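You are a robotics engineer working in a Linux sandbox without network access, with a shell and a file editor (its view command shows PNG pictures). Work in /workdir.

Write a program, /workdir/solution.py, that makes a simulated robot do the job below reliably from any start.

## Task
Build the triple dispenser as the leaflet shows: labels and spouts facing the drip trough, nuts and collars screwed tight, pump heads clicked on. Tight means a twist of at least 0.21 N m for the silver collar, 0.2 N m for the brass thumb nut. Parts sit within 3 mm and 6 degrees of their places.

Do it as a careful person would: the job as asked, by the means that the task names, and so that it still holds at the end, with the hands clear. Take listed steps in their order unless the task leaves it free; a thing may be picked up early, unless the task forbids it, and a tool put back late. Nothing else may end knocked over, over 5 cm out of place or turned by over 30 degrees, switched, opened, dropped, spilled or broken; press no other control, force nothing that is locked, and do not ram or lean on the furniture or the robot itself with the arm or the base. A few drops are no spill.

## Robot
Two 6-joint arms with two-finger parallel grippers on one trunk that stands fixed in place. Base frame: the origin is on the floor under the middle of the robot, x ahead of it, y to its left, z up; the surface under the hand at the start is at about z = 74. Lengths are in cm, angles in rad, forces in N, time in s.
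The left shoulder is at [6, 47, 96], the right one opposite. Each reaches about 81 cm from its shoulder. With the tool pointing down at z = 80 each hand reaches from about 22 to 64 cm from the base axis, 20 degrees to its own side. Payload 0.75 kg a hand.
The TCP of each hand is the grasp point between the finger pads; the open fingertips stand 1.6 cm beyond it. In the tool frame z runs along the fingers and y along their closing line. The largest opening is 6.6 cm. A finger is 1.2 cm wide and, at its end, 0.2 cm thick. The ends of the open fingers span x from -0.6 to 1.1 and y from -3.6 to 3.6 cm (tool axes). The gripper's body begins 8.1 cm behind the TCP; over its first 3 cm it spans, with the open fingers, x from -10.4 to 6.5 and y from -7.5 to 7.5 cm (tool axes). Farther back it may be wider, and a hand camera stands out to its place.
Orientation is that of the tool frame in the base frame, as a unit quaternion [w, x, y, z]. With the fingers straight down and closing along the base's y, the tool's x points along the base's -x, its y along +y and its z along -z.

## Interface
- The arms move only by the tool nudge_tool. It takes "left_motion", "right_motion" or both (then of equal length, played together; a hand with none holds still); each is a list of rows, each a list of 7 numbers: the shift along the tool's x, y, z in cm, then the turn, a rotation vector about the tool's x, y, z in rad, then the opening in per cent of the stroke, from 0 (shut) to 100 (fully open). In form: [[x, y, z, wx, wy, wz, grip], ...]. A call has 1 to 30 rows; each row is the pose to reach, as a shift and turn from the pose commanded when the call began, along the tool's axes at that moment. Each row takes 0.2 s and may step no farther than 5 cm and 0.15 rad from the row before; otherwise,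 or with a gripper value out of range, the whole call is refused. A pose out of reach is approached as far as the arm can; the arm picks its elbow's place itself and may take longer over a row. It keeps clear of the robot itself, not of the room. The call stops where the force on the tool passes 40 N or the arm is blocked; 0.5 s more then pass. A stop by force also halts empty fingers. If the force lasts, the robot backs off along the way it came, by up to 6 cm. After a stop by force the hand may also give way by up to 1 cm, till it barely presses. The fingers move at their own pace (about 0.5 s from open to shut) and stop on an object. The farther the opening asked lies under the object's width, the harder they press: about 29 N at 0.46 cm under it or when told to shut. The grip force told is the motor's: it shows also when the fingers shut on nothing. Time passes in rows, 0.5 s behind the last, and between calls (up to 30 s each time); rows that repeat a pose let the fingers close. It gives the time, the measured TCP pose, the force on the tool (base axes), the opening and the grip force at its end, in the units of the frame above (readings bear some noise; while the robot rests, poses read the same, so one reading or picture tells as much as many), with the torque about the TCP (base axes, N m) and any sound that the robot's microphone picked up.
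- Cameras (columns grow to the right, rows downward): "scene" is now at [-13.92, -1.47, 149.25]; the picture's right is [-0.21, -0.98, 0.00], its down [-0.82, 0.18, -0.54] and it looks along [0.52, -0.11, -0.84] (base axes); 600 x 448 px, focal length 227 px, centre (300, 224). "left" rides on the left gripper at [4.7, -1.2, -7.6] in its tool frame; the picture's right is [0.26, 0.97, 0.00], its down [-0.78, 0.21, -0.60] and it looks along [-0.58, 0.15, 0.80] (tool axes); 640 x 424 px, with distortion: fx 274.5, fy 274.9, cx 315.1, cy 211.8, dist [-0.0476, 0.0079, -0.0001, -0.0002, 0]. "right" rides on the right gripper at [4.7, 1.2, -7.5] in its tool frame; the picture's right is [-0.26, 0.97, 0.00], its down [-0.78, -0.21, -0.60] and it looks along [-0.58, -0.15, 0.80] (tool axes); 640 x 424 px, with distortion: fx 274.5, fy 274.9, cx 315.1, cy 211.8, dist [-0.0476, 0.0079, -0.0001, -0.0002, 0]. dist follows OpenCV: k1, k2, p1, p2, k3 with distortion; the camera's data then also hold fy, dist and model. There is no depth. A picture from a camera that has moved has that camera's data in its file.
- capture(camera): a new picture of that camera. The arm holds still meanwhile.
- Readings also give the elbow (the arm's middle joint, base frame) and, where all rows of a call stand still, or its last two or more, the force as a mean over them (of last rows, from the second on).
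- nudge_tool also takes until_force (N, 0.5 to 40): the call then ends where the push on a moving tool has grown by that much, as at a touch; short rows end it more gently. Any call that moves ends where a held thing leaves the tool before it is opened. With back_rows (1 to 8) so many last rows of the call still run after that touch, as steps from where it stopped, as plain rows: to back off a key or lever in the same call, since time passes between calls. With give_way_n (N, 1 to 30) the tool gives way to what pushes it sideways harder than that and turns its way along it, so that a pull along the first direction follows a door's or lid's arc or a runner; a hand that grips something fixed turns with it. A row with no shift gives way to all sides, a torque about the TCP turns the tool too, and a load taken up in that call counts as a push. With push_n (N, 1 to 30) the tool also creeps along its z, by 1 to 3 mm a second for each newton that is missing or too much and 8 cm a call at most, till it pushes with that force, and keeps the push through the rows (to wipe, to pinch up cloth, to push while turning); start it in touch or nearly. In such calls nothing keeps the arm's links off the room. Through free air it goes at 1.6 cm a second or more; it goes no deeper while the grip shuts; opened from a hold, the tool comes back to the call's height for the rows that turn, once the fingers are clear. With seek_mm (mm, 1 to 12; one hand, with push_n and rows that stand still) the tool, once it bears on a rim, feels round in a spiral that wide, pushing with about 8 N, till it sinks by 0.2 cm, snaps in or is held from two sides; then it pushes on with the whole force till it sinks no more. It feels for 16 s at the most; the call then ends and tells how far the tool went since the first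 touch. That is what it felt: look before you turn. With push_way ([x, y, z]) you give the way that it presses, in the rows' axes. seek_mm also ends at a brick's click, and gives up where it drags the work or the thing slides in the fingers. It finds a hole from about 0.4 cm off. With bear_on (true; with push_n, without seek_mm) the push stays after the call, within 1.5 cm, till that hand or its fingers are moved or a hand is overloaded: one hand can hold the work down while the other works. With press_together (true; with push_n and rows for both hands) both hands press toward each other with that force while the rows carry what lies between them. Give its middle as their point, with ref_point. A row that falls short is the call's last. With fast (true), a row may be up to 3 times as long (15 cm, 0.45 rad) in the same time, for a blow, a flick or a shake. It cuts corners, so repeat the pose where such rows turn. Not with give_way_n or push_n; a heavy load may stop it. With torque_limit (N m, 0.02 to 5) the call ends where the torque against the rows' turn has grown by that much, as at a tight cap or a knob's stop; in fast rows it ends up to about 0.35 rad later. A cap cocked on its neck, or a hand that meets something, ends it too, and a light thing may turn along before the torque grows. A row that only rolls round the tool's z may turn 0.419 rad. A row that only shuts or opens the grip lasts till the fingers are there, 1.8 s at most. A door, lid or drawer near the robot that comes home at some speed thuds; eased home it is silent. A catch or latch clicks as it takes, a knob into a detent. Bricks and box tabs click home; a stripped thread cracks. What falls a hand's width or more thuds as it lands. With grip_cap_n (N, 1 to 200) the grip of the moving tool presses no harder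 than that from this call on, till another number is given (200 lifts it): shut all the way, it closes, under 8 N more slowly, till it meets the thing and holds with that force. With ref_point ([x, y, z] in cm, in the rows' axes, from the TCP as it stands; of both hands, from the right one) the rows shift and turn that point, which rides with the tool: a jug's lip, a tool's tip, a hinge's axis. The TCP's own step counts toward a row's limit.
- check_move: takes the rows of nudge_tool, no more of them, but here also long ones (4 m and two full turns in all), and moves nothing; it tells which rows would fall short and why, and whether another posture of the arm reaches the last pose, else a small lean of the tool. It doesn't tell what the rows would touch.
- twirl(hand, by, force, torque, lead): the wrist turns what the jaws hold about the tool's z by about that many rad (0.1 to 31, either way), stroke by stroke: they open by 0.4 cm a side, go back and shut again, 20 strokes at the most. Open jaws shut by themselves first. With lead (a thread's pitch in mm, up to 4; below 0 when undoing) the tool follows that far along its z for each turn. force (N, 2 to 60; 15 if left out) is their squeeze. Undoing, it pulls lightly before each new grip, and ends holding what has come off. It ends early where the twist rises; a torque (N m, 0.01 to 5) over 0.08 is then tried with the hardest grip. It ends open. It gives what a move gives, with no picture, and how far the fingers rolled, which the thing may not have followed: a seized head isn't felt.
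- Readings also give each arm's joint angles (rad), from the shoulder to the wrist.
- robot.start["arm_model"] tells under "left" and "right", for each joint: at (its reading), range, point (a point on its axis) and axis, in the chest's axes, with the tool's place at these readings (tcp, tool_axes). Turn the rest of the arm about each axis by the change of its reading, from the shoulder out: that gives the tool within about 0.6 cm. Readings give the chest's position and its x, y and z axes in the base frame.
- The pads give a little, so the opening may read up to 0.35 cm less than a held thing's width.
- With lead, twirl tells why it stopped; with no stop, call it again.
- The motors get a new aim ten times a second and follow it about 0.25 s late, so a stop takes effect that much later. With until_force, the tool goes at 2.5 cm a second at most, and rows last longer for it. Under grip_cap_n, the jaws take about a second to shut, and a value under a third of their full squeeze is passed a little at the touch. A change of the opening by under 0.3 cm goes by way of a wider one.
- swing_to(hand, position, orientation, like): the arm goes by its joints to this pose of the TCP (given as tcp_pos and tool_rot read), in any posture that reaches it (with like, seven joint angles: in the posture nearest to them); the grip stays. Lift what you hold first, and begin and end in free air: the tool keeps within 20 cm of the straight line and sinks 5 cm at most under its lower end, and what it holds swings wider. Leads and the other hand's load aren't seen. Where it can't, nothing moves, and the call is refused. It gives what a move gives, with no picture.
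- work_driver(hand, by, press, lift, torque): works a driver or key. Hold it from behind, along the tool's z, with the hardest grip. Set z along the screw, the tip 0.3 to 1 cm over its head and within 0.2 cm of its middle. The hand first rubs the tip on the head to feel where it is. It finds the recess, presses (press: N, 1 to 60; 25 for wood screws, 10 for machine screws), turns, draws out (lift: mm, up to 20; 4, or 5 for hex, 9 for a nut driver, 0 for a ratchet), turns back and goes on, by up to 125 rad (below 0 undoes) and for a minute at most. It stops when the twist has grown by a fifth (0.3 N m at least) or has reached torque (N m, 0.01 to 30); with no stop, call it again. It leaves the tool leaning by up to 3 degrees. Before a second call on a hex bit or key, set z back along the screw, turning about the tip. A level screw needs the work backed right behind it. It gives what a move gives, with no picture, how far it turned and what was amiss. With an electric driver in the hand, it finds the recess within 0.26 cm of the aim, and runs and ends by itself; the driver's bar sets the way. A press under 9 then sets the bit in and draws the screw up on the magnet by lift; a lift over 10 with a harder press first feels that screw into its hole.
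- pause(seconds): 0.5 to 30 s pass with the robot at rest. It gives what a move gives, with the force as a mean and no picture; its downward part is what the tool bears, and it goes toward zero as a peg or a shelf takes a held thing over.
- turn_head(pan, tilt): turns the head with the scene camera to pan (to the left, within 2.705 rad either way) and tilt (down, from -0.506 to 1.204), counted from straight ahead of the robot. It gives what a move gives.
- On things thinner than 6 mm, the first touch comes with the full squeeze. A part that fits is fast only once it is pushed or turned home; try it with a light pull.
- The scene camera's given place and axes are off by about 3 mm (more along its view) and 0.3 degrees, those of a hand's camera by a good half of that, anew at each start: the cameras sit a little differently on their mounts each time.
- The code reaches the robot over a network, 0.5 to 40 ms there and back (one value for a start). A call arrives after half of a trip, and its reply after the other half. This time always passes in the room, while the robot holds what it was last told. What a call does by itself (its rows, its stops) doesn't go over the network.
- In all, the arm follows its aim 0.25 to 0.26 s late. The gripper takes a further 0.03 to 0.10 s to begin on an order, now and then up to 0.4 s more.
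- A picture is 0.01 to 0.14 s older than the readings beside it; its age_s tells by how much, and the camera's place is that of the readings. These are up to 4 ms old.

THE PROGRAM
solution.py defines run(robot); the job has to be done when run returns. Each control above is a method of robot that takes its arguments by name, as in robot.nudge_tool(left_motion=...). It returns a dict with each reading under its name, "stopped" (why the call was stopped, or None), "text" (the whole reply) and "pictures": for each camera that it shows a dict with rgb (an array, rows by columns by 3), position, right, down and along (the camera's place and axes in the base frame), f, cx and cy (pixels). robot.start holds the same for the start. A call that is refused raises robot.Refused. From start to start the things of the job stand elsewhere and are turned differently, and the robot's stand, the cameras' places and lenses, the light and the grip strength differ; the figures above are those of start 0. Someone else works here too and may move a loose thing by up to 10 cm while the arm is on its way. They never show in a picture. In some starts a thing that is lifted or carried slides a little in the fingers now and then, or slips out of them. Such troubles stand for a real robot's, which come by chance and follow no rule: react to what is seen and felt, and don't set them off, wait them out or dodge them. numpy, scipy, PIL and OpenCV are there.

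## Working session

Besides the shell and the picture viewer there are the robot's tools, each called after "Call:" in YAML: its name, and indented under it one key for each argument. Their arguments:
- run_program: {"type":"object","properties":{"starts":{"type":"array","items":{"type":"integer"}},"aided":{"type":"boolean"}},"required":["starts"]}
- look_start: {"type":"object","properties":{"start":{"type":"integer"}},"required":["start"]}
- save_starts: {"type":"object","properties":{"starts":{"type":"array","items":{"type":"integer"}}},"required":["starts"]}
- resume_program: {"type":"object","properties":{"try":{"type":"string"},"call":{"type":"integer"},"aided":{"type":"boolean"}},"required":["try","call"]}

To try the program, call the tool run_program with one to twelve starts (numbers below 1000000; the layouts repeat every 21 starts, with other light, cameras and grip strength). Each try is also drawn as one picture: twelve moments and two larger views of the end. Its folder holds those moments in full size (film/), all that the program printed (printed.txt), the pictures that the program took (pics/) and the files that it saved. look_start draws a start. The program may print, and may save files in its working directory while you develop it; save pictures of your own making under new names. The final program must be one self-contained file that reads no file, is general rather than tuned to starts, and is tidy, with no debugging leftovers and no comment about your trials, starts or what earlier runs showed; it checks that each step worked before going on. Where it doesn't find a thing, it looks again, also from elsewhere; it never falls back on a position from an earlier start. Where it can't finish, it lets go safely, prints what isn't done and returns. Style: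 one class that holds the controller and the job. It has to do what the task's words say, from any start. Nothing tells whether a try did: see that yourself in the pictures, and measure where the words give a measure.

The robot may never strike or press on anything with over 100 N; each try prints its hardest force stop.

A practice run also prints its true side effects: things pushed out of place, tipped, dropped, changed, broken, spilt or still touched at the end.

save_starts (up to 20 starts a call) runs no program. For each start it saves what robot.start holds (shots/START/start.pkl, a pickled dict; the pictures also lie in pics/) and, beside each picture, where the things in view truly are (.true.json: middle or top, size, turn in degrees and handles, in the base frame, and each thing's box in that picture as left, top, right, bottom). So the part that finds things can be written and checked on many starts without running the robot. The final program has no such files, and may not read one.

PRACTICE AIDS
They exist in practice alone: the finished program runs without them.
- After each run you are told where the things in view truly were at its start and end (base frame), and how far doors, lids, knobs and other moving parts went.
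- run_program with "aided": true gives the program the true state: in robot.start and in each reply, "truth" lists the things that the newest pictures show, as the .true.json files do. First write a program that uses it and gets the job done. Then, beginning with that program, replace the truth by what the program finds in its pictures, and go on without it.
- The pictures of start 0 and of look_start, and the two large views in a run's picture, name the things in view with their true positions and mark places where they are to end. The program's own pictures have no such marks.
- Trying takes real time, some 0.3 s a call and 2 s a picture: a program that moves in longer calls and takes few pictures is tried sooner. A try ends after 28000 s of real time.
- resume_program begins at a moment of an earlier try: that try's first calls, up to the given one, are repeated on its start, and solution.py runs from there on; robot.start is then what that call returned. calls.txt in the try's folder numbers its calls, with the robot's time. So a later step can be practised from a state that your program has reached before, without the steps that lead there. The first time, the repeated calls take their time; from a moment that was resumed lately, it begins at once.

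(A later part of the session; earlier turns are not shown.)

```bash
cd /workdir && ls && wc -l src/*.py && cat src/a_geom.py src/b_shape.py src/c_parts.py
```

```text
KEEP
ba.py
build.py
cam.py
devlib.py
dry.py
exp
lg.sh
ov.py
pics
runfaces.sh
runs
sheet.py
shots
show.py
solution.py
src
src_old1
start0
t1.py
t10.py
t11.py
t12.py
t13.py
t14.py
t15.py
t16.py
t17.py
t18.py
t1shapes.py
t2.py
t20.py
t21.py
t22.py
t23.py
t3.py
t4.py
t5.py
t6.py
t7.py
t8.py
t9.py
v
    76 src/a_geom.py
   135 src/b_shape.py
   145 src/c_parts.py
   199 src/d_view.py
    81 src/e_kin.py
   355 src/f_world.py
   115 src/g_find.py
   220 src/h_plan.py
   212 src/i_ctrl.py
   193 src/j_see.py
   189 src/k_hand.py
   104 src/l_job.py
     0 src/z_run.py
  2024 total
from functools import cache, cached_property, lru_cache

import cv2
import numpy as np
from scipy import ndimage
from scipy.linalg import block_diag
from scipy.spatial.transform import Rotation

TABLE = 74.0
UP = np.array([0.0, 0.0, 1.0])
DOWN = np.diag([-1.0, 1.0, -1.0])


# ------------------------------------------------------------------ poses

def turn(vec):
    """Rotation matrix of a rotation vector."""
    return cv2.Rodrigues(np.asarray(vec, float))[0]


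def turn_of(rot):
    """Rotation vector of a rotation matrix."""
    return Rotation.from_matrix(rot).as_rotvec()


def pose(pos=(0, 0, 0), rot=None):
    out = np.eye(4)
    out[:3, 3] = pos
    if rot is not None:
        out[:3, :3] = rot
    return out


def standing(x, y, yaw=0.0, z=TABLE):
    return pose((x, y, z), turn((0, 0, yaw)))


def inv(T):
    return pose(-T[:3, :3].T @ T[:3, 3], T[:3, :3].T)


def apply(T, pts):
    return np.asarray(pts, float) @ T[:3, :3].T + T[:3, 3]


def shifted(T, by):
    return pose(T[:3, 3] + by, T[:3, :3])


def stepped(T, step, pivot=None):
    """T shifted by step[:3] and turned by step[3:] about a pivot, both in the outer frame."""
    pivot = T[:3, 3] if pivot is None else pivot
    rot = turn(step[3:])
    return pose(rot @ (T[:3, 3] - pivot) + pivot + step[:3], rot @ T[:3, :3])


def gap(A, B):
    """The step that takes pose A to pose B."""
    return np.r_[B[:3, 3] - A[:3, 3], turn_of(B[:3, :3] @ A[:3, :3].T)]


def spins(T, count):
    """T turned about its own z in count equal steps."""
    return [T @ pose(rot=turn((0, 0, 2 * np.pi * k / count))) for k in range(count)]


def yaw_of(T):
    return np.arctan2(T[1, 0], T[0, 0])


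def wrap(angle, period=2 * np.pi):
    return (angle + period / 2) % period - period / 2


def norm(vec):
    return float(np.linalg.norm(vec))


# ------------------------------------------------------------------ shapes

class Shape:
    """A part as upright prisms with rounded corners, and the edges that a camera sees of it."""

    def __init__(self):
        self.solids = np.zeros((0, 7))
        self.points = np.zeros((0, 3))
        self.tangents = np.zeros((0, 3))
        self.weights = np.zeros(0)
        self.walls = []

    def line(self, start, end, weight=1.0, pitch=0.3):
        start, end = np.asarray(start, float), np.asarray(end, float)
        count = max(2, int(norm(end - start) / pitch))
        along = (np.arange(count) + 0.5) / count
        self._add(start + along[:, None] * (end - start),
                  np.tile((end - start) / norm(end - start), (count, 1)), weight)
        return self

    def rim(self, x, y, a, b, r, z, weight=1.0):
        """A level outline with half sizes a, b and corner radius r."""
        for k in range(4):
            c, s = np.cos(k * np.pi / 2), np.sin(k * np.pi / 2)
            out, side = (a, b) if k % 2 == 0 else (b, a)
            if side - r > 0.2:
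                mid, half = np.array([x + c * out, y + s * out, z]), np.array([-s, c, 0]) * (side - max(r, 0.1))
                self.line(mid - half, mid + half, weight)
            if r > 0.25:
                count = int(np.clip(r * 7, 3, 12))
                angle = (k + (np.arange(count) + 0.5) / count) * np.pi / 2
                cs, sn = np.cos(angle), np.sin(angle)
                self._add(np.c_[x + np.sign(cs) * (a - r) + r * cs, y + np.sign(sn) * (b - r) + r * sn, z + 0 * cs],
                          np.c_[-sn, cs, 0 * cs], weight)
        return self

    def ring(self, x, y, r, z, weight=1.0):
        return self.rim(x, y, r, r, r, z, weight)

    def solid(self, x, y, a, b, r, z0, z1, top=1.0, foot=1.0, wall=1.0):
        """A prism that hides what lies behind it; top, foot and wall weigh its edges."""
        self.solids = np.vstack([self.solids, [x, y, a, b, r, z0, z1]])
        for z, weight in ((z1, top), (z0, foot)):
            if weight:
                self.rim(x, y, a, b, r, z, weight)
        if wall:
            self.walls.append((x, y, a, b, r, z0, z1, wall))
        return self

    def round(self, x, y, r, z0, z1, **weights):
        return self.solid(x, y, r, r, r, z0, z1, **weights)

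    def filler(self, x0, x1, y0, y1, z0, z1):
        return self.solid((x0 + x1) / 2, (y0 + y1) / 2, (x1 - x0) / 2, (y1 - y0) / 2, 0, z0, z1, 0, 0, 0)

    def _add(self, points, tangents, weight):
        self.points = np.vstack([self.points, points])
        self.tangents = np.vstack([self.tangents, tangents])
        self.weights = np.r_[self.weights, np.full(len(points), weight)]

    def edges(self, eye):
        """Points, tangents and weights of the fixed edges and of the outlines seen from eye."""
        points, weights = [self.points], [self.weights]
        for x, y, a, b, r, z0, z1, weight in self.walls:
            corners = np.array([[1, 1], [1, -1], [-1, -1], [-1, 1]]) * (a - r, b - r) + (x, y) - eye[:2]
            dist = np.hypot(*corners.T)
            if (dist < r * 1.02 + 1e-6).any() or (abs(eye[0] - x) < a and abs(eye[1] - y) < b):
                continue
            middle = np.arctan2(y - eye[1], x - eye[0])
            bearing = wrap(np.arctan2(corners[:, 1], corners[:, 0]) - middle)
            count = max(2, int((z1 - z0) / 0.3))
            heights = z0 + (z1 - z0) * (np.arange(count) + 0.5) / count
            for side in (-1, 1):
                graze = bearing + side * np.arcsin(r / dist)
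                k = np.argmax(side * graze)
                spot = eye[:2] + np.sqrt(dist[k] ** 2 - r * r) * np.array(
                    [np.cos(middle + graze[k]), np.sin(middle + graze[k])])
                points.append(np.c_[np.tile(spot, (count, 1)), heights])
                weights.append(np.full(count, weight))
        points = np.vstack(points)
        tangents = np.vstack([self.tangents, np.tile(UP, (len(points) - len(self.points), 1))])
        return points, tangents, np.concatenate(weights)

    @cached_property
    def corners(self):
        """For each solid, points whose hull is about that solid."""
        x, y, a, b, r, z0, z1 = self.solids.T[:, :, None]
        angle = (np.arange(24) + 0.5) * np.pi / 6
        cs, sn = np.cos(angle), np.sin(angle)
        return np.stack([x + np.sign(cs) * (a - r) + r * cs, y + np.sign(sn) * (b - r) + r * sn,
                         np.where(np.arange(24) < 12, z0, z1)], -1)

    @cached_property
    def skin(self):
        """Points all over the solids' sides."""
        points = []
        for x, y, a, b, r, z0, z1 in self.solids:
            for z in np.linspace(z0, z1, 2 + int((z1 - z0) / 2.5)):
                ring = Shape().rim(x, y, max(a, 0.26), max(b, 0.26), max(r, 0.26), z).points
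                points.append(ring[::3])
        return np.vstack(points)

    @cached_property
    def box(self):
        corners = self.corners.reshape(-1, 3)
        return corners.min(0) - 0.1, corners.max(0) + 0.1

    def hides(self, eye, points, slack=0.03):
        """Which of the points lie behind this shape for an eye, all in the shape's frame."""
        x, y, a, b, r, z0, z1 = self.solids.T
        way = (points - eye)[:, None, :]
        way = np.where(np.abs(way) < 1e-9, 1e-9, way)
        is_round = r >= np.maximum(a, b) - 1e-6
        cut = np.where(is_round, 0, 0.3 * r) + slack
        low = (np.c_[x - a + cut, y - b + cut, z0 + slack] - eye) / way
        high = (np.c_[x + a - cut, y + b - cut, z1 - slack] - eye) / way
        enter, leave = np.minimum(low, high).max(2), np.maximum(low, high).min(2)
        off = np.c_[x, y] - eye[:2]
        qa, qb = (way[..., :2] ** 2).sum(2), (way[..., :2] * off).sum(2)
        disc = qb * qb - qa * ((off ** 2).sum(1) - (r - slack) ** 2)
        root = np.sqrt(np.maximum(disc, 0))
        enter = np.where(is_round, np.maximum(enter, (qb - root) / qa), enter)
        leave = np.where(is_round, np.minimum(leave, (qb + root) / qa), leave)
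        return ((enter < leave) & (enter < 1) & (leave > 0)).any(1)

    def distance(self, points):
        """Distance of points in the shape's frame to its solids, below 0 inside."""
        x, y, a, b, r, z0, z1 = self.solids.T
        dx = np.abs(points[:, None, 0] - x) - (a - r)
        dy = np.abs(points[:, None, 1] - y) - (b - r)
        flat = np.hypot(np.maximum(dx, 0), np.maximum(dy, 0)) + np.minimum(np.maximum(dx, dy), 0) - r
        tall = np.abs(points[:, None, 2] - (z0 + z1) / 2) - (z1 - z0) / 2
        return (np.hypot(np.maximum(flat, 0), np.maximum(tall, 0)) + np.minimum(np.maximum(flat, tall), 0)).min(1)


# ------------------------------------------------------------------ the parts

# The rack's frame has x along the row of bottles and the trough on its -y side.
PLATE, POCKET, ROW, GUTTER, PITCH, ROD, ROD_TOP = 2.1, 0.75, 2.24, -3.46, 7.0, 12.8, 12.5
BOTTLE, SLEEVE, BAR, NUT, COLLAR, FLANGE, PUMP = 12.6, 8.6, 0.5, 1.2, 1.8, 9.55, 12.9
OPEN, TIP = 6.62, 1.58


def rack_shape():
    shape = Shape().filler(-14.8, 14.8, -6.25, 6.25, 0, POCKET)
    for y0, y1 in ((-6.25, GUTTER - 1.92), (GUTTER + 1.92, ROW - 2.71), (ROW + 2.71, 6.25)):
        shape.filler(-14.8, 14.8, y0, y1, 0, PLATE)
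    for side in (-1, 1):
        shape.filler(*sorted((side * 2.71, side * 4.29)), -1.6, 6.25, 0, PLATE)
        shape.filler(*sorted((side * 9.71, side * 14.8)), -1.6, 6.25, 0, PLATE)
        shape.filler(*sorted((side * 10.12, side * 14.8)), -6.25, 0, 0, PLATE)
        shape.round(side * ROD, ROW, 0.39, PLATE, ROD_TOP, top=0.3, foot=0)
    shape.rim(0, 0, 14.8, 6.25, 0, PLATE).rim(0, 0, 14.8, 6.25, 0, 0.22, 0.5)
    for x, y, a, b in [(0, GUTTER, 10.12, 1.92)] + [(k * PITCH, ROW, 2.71, 2.71) for k in (-1, 0, 1)]:
        shape.rim(x, y, a, b, 0, PLATE, 0.7).rim(x, y, a, b, 0, POCKET, 0.15)
    return shape


def trough_shape():
    shape = Shape().filler(-9.8, 9.8, -1.7, 1.7, 0, 0.28)
    for side in (-1, 1):
        shape.filler(-9.7, 9.7, *sorted((side * 1.52, side * 1.8)), 0.1, 2.55)
        shape.filler(*sorted((side * 9.72, side * 10)), -1.5, 1.5, 0.1, 2.55)
    shape.walls.append((0, 0, 10, 1.8, 0.4, 0, 2.6, 0.5))
    return shape.rim(0, 0, 10, 1.8, 0.4, 2.55).rim(0, 0, 10, 1.8, 0.4, 0.1, 0.5).rim(0, 0, 9.72, 1.52, 0.1, 2.55)


def grid_shape():
    shape = Shape().solid(0, 0, 9.5, 1.4, 0, 1.85, 2.05, foot=0, wall=0)
    for side in (-1, 1):
        shape.round(side * 3.5, 0, 0.66, 2.05, 3.4, foot=0.3).filler(*sorted((side * 9.3, side * 9.5)), -1.4, 1.4, 0, 1.9)
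    for x in (k * PITCH + slot * 0.8 for k in (-1, 0, 1) for slot in range(-2, 3)):
        for side in (-1, 1):
            shape.line((x + side * 0.24, -0.8, 2.05), (x + side * 0.24, 0.8, 2.05), 0.3, 0.5)
    return shape


def bottle_shape():
    shape = Shape().solid(0, 0, 2.6, 2.6, 0.6, 0.1, 8.7, top=0.3, foot=0.5).solid(0, 0, 1.9, 1.9, 0.6, 8.7, 9.4, 0, 0, 0)
    return shape.round(0, 0, 1.22, 9.4, BOTTLE, foot=0, wall=0.5).ring(0, 0, 0.93, BOTTLE, 2)


def bar_shape():
    shape = Shape().solid(0, 0, 14.6, 2.15, 0, 0, BAR, foot=0.5, wall=0)
    for x, r in ((-ROD, 0.45), (-PITCH, 1.44), (0, 1.44), (PITCH, 1.44), (ROD, 0.45)):
        shape.ring(x, 0, r, BAR)
    return shape


def ring_shape(outer, hole, height, side=1.0):
    return Shape().round(0, 0, outer, 0, height, foot=0.3, wall=side).ring(0, 0, hole, height)


def pump_shape():
    shape = Shape().round(0, 0, 0.2, 0, 7, top=0, foot=0.5, wall=1.5).round(0, 0, 0.6, 7, FLANGE, top=0, foot=0, wall=0.5)
    shape.round(0, 0, 1.24, FLANGE, 9.73, foot=0.5, wall=0)
    return shape.round(0, 0, 0.68, 9.73, 11.1, foot=0.3).round(0, 0, 0.32, 11.1, PUMP, foot=0.3)


def head_shape():
    return Shape().round(0, 0, 1.2, 0, 2, foot=0.2, wall=0.5).solid(0, -2.7, 0.35, 1.7, 0, 1.3, 1.85, foot=0.5)


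def stand_shape():
    shape = Shape().solid(0, 0, 8.5, 2, 0, 9.85, 10.6, foot=0.5).solid(0, 0, 8.5, 3.5, 0, 0, 0.7, foot=0.5)
    return shape.filler(-8.5, -7.8, -2, 2, 0, 10).filler(7.8, 8.5, -2, 2, 0, 10)


def rest_shape():
    shape = Shape().filler(-9.5, 9.5, -0.8, 0.8, 0, 0.6)
    return shape.filler(-10.2, -8, -3, 3, 0, 1.4).filler(8, 10.2, -3, 3, 0, 1.4)


def leaflet_shape():
    shape = Shape().filler(-21.2, 21.2, 0, 6, 0, 1).line((-21.2, -0.1, 0.3), (21.2, -0.1, 0.3), pitch=1)
    for side in (-21.3, 21.3):
        shape.line((side, 0, 0.3), (side, 15.4, 26.3), pitch=1)
    for step in range(10):
        shape.filler(-21.2, 21.2, 1.54 * step, 1.54 * step + 2, 2.63 * step, 2.63 * step + 2.63)
    return shape


class Grip:
    """Where the pads hold a part: a spot, the lowest level of the fingertips, the width, the closing lines."""

    def __init__(self, spot, floor, width, ways=(0,), spare=2.4, leans=(0,), cost=0.0, offset=0.2):
        self.spot, self.floor, self.width, self.ways = np.array(spot, float), floor, width, np.radians(ways)
        self.opening, self.loose = min(width + spare, OPEN), width + 1.0
        self.leans, self.cost, self.offset = np.radians(leans), cost, offset

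    def tool(self, way, pitch, lean=0.0):
        """The tool's pose in the part's frame."""
        rot = turn((0, 0, way - np.pi / 2)) @ turn((lean, 0, 0)) @ turn((0, pitch, 0)) @ DOWN
        depth = (self.spot[2] - self.floor - 0.5 * abs(rot[2, 0])) / max(-rot[2, 2], 0.05)
        return pose(self.spot - rot @ (self.offset, 0, TIP - np.clip(depth, 0.1, 1.3)), rot)


class Kind:
    """A kind of thing: its shape and paint, the levels and turns at which it is sought, and its grips.

    alike tells how many turns about the upright look the same, 0 for a round thing; doubts are turns
    in degrees that colour alone does not tell apart.
    """

    def __init__(self, name, shape, paint, levels, alike, grips=(), turns=None, doubts=(0,)):
        self.name, self.shape, self.paint, self.levels, self.alike, self.grips = name, shape, paint, levels, alike, grips
        self.turns, self.doubts = turns or (0, 2 * np.pi / alike if alike else 0), doubts


def bottle_kind(name, paint):
    neck = Grip((0, 0, 11.6), 10.5, 2.44, range(0, 360, 15))
    return Kind(name, bottle_shape(), paint, [4, 8, 11.5], 1, [neck], (0, np.pi / 2), (0, -30, 30))


ALONG, ACROSS = (0, 180), (90, 270)
KINDS = {kind.name: kind for kind in (
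    Kind("rack", rack_shape(), "black", [0.6], 1, [Grip((0, -1, 1.7), 1.0, 1.07, ACROSS, 1.8, (0, -8, 8))] + [
        Grip((x, 1.6, 1.7), 1.0, 1.58, ALONG, 1.8, (0, -8, 8), 1.5) for x in (-3.5, 3.5)], (0, np.pi), (0, 180)),
    Kind("leaflet", leaflet_shape(), "white", [0.5], 1, turns=(-2.0, -1.1)),
    Kind("stand", stand_shape(), "wood", [0.5, 10.3], 2),
    Kind("rest", rest_shape(), "wood", [1.0], 2),
    bottle_kind("shampoo", "brown"), bottle_kind("conditioner", "white"), bottle_kind("body wash", "green"),
    Kind("bar", bar_shape(), "steel", [1.8], 2, [Grip((0, 0, 0.3), -0.5, 4.3, ACROSS, 1.6, offset=0.3)] + [
        Grip((x, 0, 0.3), -0.3, 4.4, ALONG, 1.6, (0, -5, 5), 1.0, 0.3) for x in (-3.5, 3.5)]),
    Kind("trough", trough_shape(), "steel", [0.2], 2, [
        Grip((x, 0, 2.2), 1.5, 3.6, ACROSS, cost=abs(x) / 6) for x in (0, -3, 3)]),
    Kind("grid", grid_shape(), "steel", [2.0], 2, [
        Grip((x, 0, 2.9), 2.15, 1.32, range(0, 360, 15), 1.4) for x in (-3.5, 3.5)]),
    Kind("sleeve", ring_shape(1.07, 0.52, SLEEVE, 0.5), "steel", [8.4], 0, [Grip((0, 0, 7.5), 6.3, 2.14)]),
    Kind("nut", ring_shape(1.3, 0.41, NUT), "brass", [0.8], 0, [Grip((0, 0, 0.75), 0.15, 2.6, offset=0.0)]),
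    Kind("collar", ring_shape(1.66, 0.74, COLLAR), "steel", [1.2], 0, [Grip((0, 0, 1.2), 0.3, 3.32, offset=0.0)]),
    Kind("head", head_shape(), "black", [1.6], 1, [
        Grip((0, 0, 1.3), 0.3, 2.4, [way + off for way in ALONG for off in (0, -15, 15, -30, 30)])]),
    Kind("pump", pump_shape(), "white", [9.6], 0, [Grip((0, 0, 10.7), 9.85, 1.36, spare=0.9)]),
)}
BOTTLES = ("shampoo", "conditioner", "body wash")
STOCK = ({"stand": 1, "shampoo": 1, "body wash": 1, "trough": 1, "grid": 1, "bar": 1, "nut": 2},
         {"conditioner": 1, "head": 3, "sleeve": 2, "collar": 3})
```

```bash
cd /workdir && cat src/d_view.py src/e_kin.py
```

```text
# ------------------------------------------------------------------ pictures

FAINT = 0.012
BINS = 12


def ramp(value, low, high):
    return np.clip((value - low) / (high - low), 0, 1)


def painted(paint, tint):
    """How well tints (log red/green, log green/blue, log green, each less the table's) fit a paint."""
    red, yellow, light = tint[..., 0], tint[..., 1], tint[..., 2]
    hue = red / np.maximum(yellow, 0.05)
    grey = ramp(yellow, -0.015, -0.045) * ramp(np.abs(red), 0.18, 0.12)
    return {
        "black": lambda: ramp(light, -0.55, -0.9) * ramp(np.abs(red), 0.2, 0.12) * ramp(yellow, 0.25, 0.15),
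        "steel": lambda: grey * ramp(light, -1.15, -0.85),
        "white": lambda: grey * ramp(light, -0.9, -0.5),
        "brass": lambda: ramp(yellow, 0.15, 0.35) * ramp(hue, 0.5, 0.38) * ramp(red, 0.0, 0.04),
        "wood": lambda: ramp(yellow, 0.1, 0.25) * ramp(hue, 0.25, 0.36) * ramp(hue, 0.8, 0.62),
        "brown": lambda: ramp(red, 0.12, 0.25) * ramp(hue, 0.5, 0.65),
        "green": lambda: ramp(red, -0.1, -0.2) * ramp(yellow, -0.03, 0.03),
        "table": lambda: ramp(np.abs(yellow), 0.05, 0.025) * ramp(np.abs(red), 0.05, 0.025) * ramp(light, -0.9, -0.6),
    }[paint]()


class View:
    """A picture with its lens, its pose, its colour gradients and the readings it was taken at."""

    def __init__(self, picture, camera="scene", reading=None):
        self.camera, self.reading = camera, reading
        self.rgb = picture["rgb"]
        self.size = self.rgb.shape[1::-1]
        self.focal = np.array([picture["f"], picture.get("fy", picture["f"])])
        self.centre = np.array([picture["cx"], picture["cy"]])
        self.dist = np.array(picture.get("dist", np.zeros(5)), float)
        u, _, vt = np.linalg.svd(np.c_[picture["right"], picture["down"], picture["along"]])
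        self.T = self.given = pose(picture["position"], u @ vt)
        self.smooth = cv2.GaussianBlur(self.rgb.astype(np.float32), (0, 0), 0.7)
        self.gx = cv2.Sobel(self.smooth, cv2.CV_32F, 1, 0, ksize=3, scale=1 / 8)
        self.gy = cv2.Sobel(self.smooth, cv2.CV_32F, 0, 1, ksize=3, scale=1 / 8)
        self.level = cv2.GaussianBlur(mean_of(self.smooth), (0, 0), 1.5) + 25
        self.free = np.zeros(self.rgb.shape[:2], np.uint8)
        self.free[3:-3, 3:-3] = 1

    @cached_property
    def tint(self):
        """Each pixel's colour against that of the table."""
        log = np.log(self.smooth + 4)
        tint = np.dstack([log[..., 0] - log[..., 1], log[..., 1] - log[..., 2], log[..., 1]])
        coarse = np.argwhere(self.free[::8, ::8])[:, ::-1] * 8
        spot = self.on_level(coarse, TABLE)
        on_table = (spot[:, 0] > 24) & (spot[:, 0] < 70) & (np.abs(spot[:, 1]) < 56) & (self.rays(coarse)[:, 2] < 0)
        samples = self.sample(tint, coarse[on_table] if on_table.sum() > 30 else coarse)
        cream = samples[(np.abs(samples[:, 0] - 0.04) < 0.1) & (samples[:, 1] > 0.03) & (samples[:, 1] < 0.26)]
        cream = cream if len(cream) > 10 else samples
        return tint - np.median(cream[cream[:, 2] >= np.median(cream[:, 2]) - 0.1], 0)

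    @cached_property
    def ridges(self):
        """Edge contrast from 0 to 255 at each pixel, for each direction of the edge's normal."""
        xx, xy, yy = (mean_of(a * b) / self.level ** 2 for a, b in
                      ((self.gx, self.gx), (self.gx, self.gy), (self.gy, self.gy)))
        across = [cv2.sqrt(np.abs(xx * float(np.cos(a) ** 2) + xy * float(np.sin(2 * a)) + yy * float(np.sin(a) ** 2)))
                  for a in np.arange(BINS) * np.pi / BINS]
        strength = [np.maximum(across[k] - 1.2 * across[k - BINS // 2], 0) for k in range(BINS)]
        return np.array([(255 * s / (s + 2 * FAINT)).astype(np.uint8) * self.free for s in strength])

    def pixels(self, local):
        """Pixels of points given in the camera's frame."""
        flat = local[:, :2] / np.maximum(local[:, 2:], 0.3)
        r2 = np.minimum(flat[:, :1] ** 2 + flat[:, 1:] ** 2, 4.0)
        return self.centre + self.focal * flat * (1 + self.dist[0] * r2 + self.dist[1] * r2 * r2)

    def project(self, points):
        return self.pixels(apply(inv(self.T), np.atleast_2d(points)))

    def rays(self, pixels):
        """Directions through pixels, in the base frame."""
        bent = (np.atleast_2d(pixels) - self.centre) / self.focal
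        flat = bent
        for _ in range(5):
            r2 = (flat ** 2).sum(1, keepdims=True)
            flat = bent / (1 + self.dist[0] * r2 + self.dist[1] * r2 * r2)
        return np.c_[flat, np.ones(len(flat))] @ self.T[:3, :3].T

    def on_level(self, pixels, z):
        rays = self.rays(pixels)
        return self.T[:3, 3] + rays * ((z - self.T[2, 3]) / rays[:, 2:])

    def shows(self, pixels):
        col, row = np.round(pixels).astype(int).T
        inside = (col >= 0) & (col < self.size[0]) & (row >= 0) & (row < self.size[1])
        return inside & (self.free[np.clip(row, 0, self.size[1] - 1), np.clip(col, 0, self.size[0] - 1)] > 0)

    def cover(self, image, points, value, rim=0):
        """Paints the hull of the points into an image of the picture's size."""
        local = apply(inv(self.T), points)
        if (local[:, 2] > 0.3).sum() > 2:
            hull = cv2.convexHull(np.clip(self.pixels(local), -3000, 3000).round().astype(np.int32))
            cv2.fillConvexPoly(image, hull, value)
            if rim:
                cv2.polylines(image, [hull], True, value, 2 * rim)

    @staticmethod
    def sample(image, pixels):
        grid = np.ascontiguousarray(pixels, np.float32).reshape(len(pixels), -1, 2)
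        out = cv2.remap(image, grid, None, cv2.INTER_LINEAR, borderMode=cv2.BORDER_CONSTANT)
        return out.reshape(pixels.shape[:-1] + image.shape[2:])

    def nearest_edges(self, pixels, normals, reach):
        """For each pixel the offset of the likeliest edge along its normal, and how clear it is (0 to 1)."""
        offsets = np.arange(-np.ceil(reach) - 1, np.ceil(reach) + 1.1, 0.5 if reach < 4 else 1.0)
        line = pixels[:, None] + offsets[:, None] * normals[:, None]
        side = np.c_[-normals[:, 1], normals[:, 0]][:, None] * 1.2
        gx, gy = (sum(self.sample(image, line + k * side) for k in (-1, 0, 1)) / 3 for image in (self.gx, self.gy))
        nx, ny = normals.T.astype(np.float32)[:, :, None, None]
        across, along = np.sqrt(mean_of((gx * nx + gy * ny) ** 2)), np.sqrt(mean_of((gy * nx - gx * ny) ** 2))
        left, mid, right = across[:, :-2], across[:, 1:-1], across[:, 2:]
        peak = (mid >= left) & (mid > right) & (self.sample(self.free, line[:, 1:-1]) > 0)
        strength = np.maximum(mid - 1.2 * along[:, 1:-1], 0) / (self.sample(self.level, line[:, 1:-1]) + 1)
        clear = strength ** 2 / (strength ** 2 + FAINT ** 2)
        merit = peak * clear * strength ** 0.25 * np.exp(-0.5 * (offsets[1:-1] / (0.6 * reach)) ** 2)
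        best = merit.argmax(1)
        rows = np.arange(len(pixels))
        a, b, c = left[rows, best], mid[rows, best], right[rows, best]
        fine = 0.5 * (a - c) / np.minimum(a - 2 * b + c, -1e-6) * (offsets[1] - offsets[0])
        return offsets[1:-1][best] + np.clip(fine, -1, 1), (peak * clear)[rows, best]


def mean_of(colours):
    return (colours[..., 0] + colours[..., 1] + colours[..., 2]) / 3


def outline(view, shape, T, blockers=()):
    """The edge points of a shape at pose T that the view shows: points, pixels, normals, weights."""
    eye = view.T[:3, 3]
    local_eye = apply(inv(T), eye)
    local, tangents, weights = shape.edges(local_eye)
    points = apply(T, local)
    seen = apply(inv(view.T), points)
    pixels = view.pixels(seen)
    ahead = view.pixels(seen + 0.02 * tangents @ (view.T[:3, :3].T @ T[:3, :3]).T) - pixels
    length = np.hypot(*ahead.T)
    keep = np.flatnonzero((seen[:, 2] > 1) & view.shows(pixels) & (length > 1e-4))
    if len(shape.solids) and len(keep):
        keep = keep[~shape.hides(local_eye, local[keep])]
    for other, at in blockers:
        if len(keep):
            back = inv(at)
            keep = keep[~other.hides(apply(back, eye), apply(back, points[keep]), -0.05)]
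    normals = np.c_[-ahead[keep, 1], ahead[keep, 0]] / length[keep, None]
    slant = np.minimum(1, length[keep] * seen[keep, 2] / (0.02 * view.focal[0]) * 1.5)
    return points[keep], pixels[keep], normals, weights[keep] * slant


def pull(view, points, normals, pivot):
    """How far edge points move along their normals for a step of their body about a pivot."""
    seen = apply(inv(view.T), points)
    scale = normals * view.focal / seen[:, 2:]
    force = np.c_[scale, -(scale * seen[:, :2]).sum(1) / seen[:, 2]] @ view.T[:3, :3].T
    return np.c_[force, np.cross(points - pivot, force)]


def match(view, edges, steps, pivot):
    """Tries every sum of one multiple of each (step, count) on an outline.

    Gives the edge contrast at the best of them, and that step about the pivot.
    """
    points, pixels, normals, weights = edges
    if weights.sum() < 4:
        return 0.0, np.zeros(6)
    some = np.searchsorted(np.cumsum(weights), (np.arange(96) + 0.5) / 96 * weights.sum())
    points, pixels, normals = points[some], pixels[some], normals[some]
    tries = np.stack(np.meshgrid(*(np.arange(-n, n + 1) for _, n in steps)), -1).reshape(-1, len(steps))
    moves = np.array([view.project(points + s[:3] + np.cross(s[3:], points - pivot)) - pixels for s, _ in steps], np.float32)
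    col, row = (np.clip(tries.astype(np.float32) @ moves[..., k] + (pixels[:, k] + 0.5).astype(np.float32),
                        0, view.size[k] - 1).astype(np.int32) for k in (0, 1))
    bins = np.round(np.arctan2(normals[:, 1], normals[:, 0]) / np.pi * BINS).astype(np.int32) % BINS
    spots = row * view.size[0] + col
    contrast = view.ridges.ravel()[spots + bins * view.free.size].sum(1) / 255
    score = contrast / np.maximum(view.free.ravel()[spots].sum(1), 0.75 * len(some))
    best = (score * (1 - 0.04 * ((tries / [max(n, 1) for _, n in steps]) ** 2).sum(1))).argmax()
    return float(score[best]), tries[best] @ np.array([s for s, _ in steps])


def slide(view, kind, T, span, twist, edges):
    """Score and pose of a thing with these edges that may have moved by span and turned by twist on its level."""
    cell = max(1.3 * norm(T[:3, 3] - view.T[:3, 3]) / view.focal[0], span / 18)
    size = np.abs(kind.shape.corners[..., :2]).max() if kind.alike or T[2, 2] < 0.9 else 0
    turns = min(int(np.ceil(twist * size / cell)), 5)
    axes = np.eye(6)
    steps = [(axes[0] * cell, int(np.ceil(span / cell))), (axes[1] * cell, int(np.ceil(span / cell))),
             (axes[5] * twist / max(turns, 1), turns)]
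    score, step = match(view, edges, steps, T[:3, 3])
    return score, stepped(T, step)


# ------------------------------------------------------------------ arm geometry

UPPER, FORE, HAND, CRANK = 30.59, 30.0, 19.97, 0.196
SHOULDER = {"left": np.array([6.0, 47.0, 96.0]), "right": np.array([6.0, -47.0, 96.0])}


def other(hand):
    return "left" if hand == "right" else "right"


def side_of(hand):
    return 1 if hand == "left" else -1


def joints_of(hand, readings):
    """The six joint angles, with the left arm's counted like the right arm's."""
    q = np.delete(np.asarray(readings, float), 2)
    return q * (-1, 1, 1, -1, 1, -1) if hand == "left" else q


def tool_at(hand, q):
    base, fore = turn((0, 0, q[0])), turn((0, q[1] + q[2], 0))
    rot = base @ fore @ turn((0, 0, q[3])) @ turn((0, q[4], 0)) @ turn((0, 0, q[5]))
    wrist = base @ (UPPER * turn((0, q[1] + CRANK, 0))[:, 2] + FORE * fore[:, 2])
    return pose(SHOULDER[hand] + wrist + HAND * rot[:, 2], rot)


def wrist_of(T):
    return T[:3, 3] - HAND * T[:3, 2]


def within_reach(hand, T):
    """T, drawn toward the shoulder as far as needed."""
    span = wrist_of(T) - SHOULDER[hand]
    return shifted(T, span * min(60.35 / norm(span) - 1, 0))


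def joints_for(hand, T):
    """Joint angles that put the tool at T, elbow up; None where it is out of reach."""
    wrist = wrist_of(T) - SHOULDER[hand]
    span = norm(wrist)
    if not 12 < span < UPPER + FORE:
        return None
    bend = np.arccos((span ** 2 - UPPER ** 2 - FORE ** 2) / (2 * UPPER * FORE))
    upper = np.arccos(wrist[2] / span) - np.arctan2(FORE * np.sin(bend), UPPER + FORE * np.cos(bend))
    base = np.arctan2(wrist[1], wrist[0])
    rest = (turn((0, 0, base)) @ turn((0, upper + bend, 0))).T @ T[:3, :3]
    return np.array([base, upper - CRANK, bend + CRANK, np.arctan2(rest[1, 2], rest[0, 2]),
                     np.arccos(np.clip(rest[2, 2], -1, 1)), np.arctan2(rest[2, 1], -rest[2, 0])])


LOWEST = np.array([-2.95, -1.7, 0.3, -2.0, 0.2, -2.95])
HIGHEST = np.array([2.95, 1.2, 3.0, 2.0, 2.15, 2.95])


def posture(hand, T):
    """Joint angles for T that keep clear of the joints' ends and of a straight wrist, else None."""
    q = joints_for(hand, T)
    return q if q is not None and (q > LOWEST).all() and (q < HIGHEST).all() else None


def jacobian(hand, q, point=None):
    """The step of the tool, about a point on it, for each joint's turn."""
    base = turn((0, 0, q[0]))
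    fore = base @ turn((0, q[1] + q[2], 0))
    tool = tool_at(hand, q)
    elbow = SHOULDER[hand] + UPPER * (base @ turn((0, q[1] + CRANK, 0)))[:, 2]
    wrist = elbow + FORE * fore[:, 2]
    axes = np.array([UP, base[:, 1], base[:, 1], fore[:, 2], fore @ turn((0, 0, q[3]))[:, 1], tool[:3, 2]])
    pivots = np.array([SHOULDER[hand], SHOULDER[hand], elbow, wrist, wrist, wrist])
    return np.vstack([np.cross(axes, (tool[:3, 3] if point is None else point) - pivots).T, axes.T])


def lag_of(q):
    """How far each command has to lead its joint: the steady part, and the part due to friction."""
    upper, fore, tool = np.sin([q[1] + CRANK, q[1] + q[2], q[1] + q[2] + q[4]])
    steady = np.array([0, 35 - 17 * upper - 45 * fore - 3 * tool, 18 - 28 * fore, 0, 1, 0])
    friction = np.array([2.0, max(6, 8 * upper + 11 * fore + 2 * tool - 1), 8, 2, 2.5, 2.5])
    return steady / 1000, friction / 1000
```

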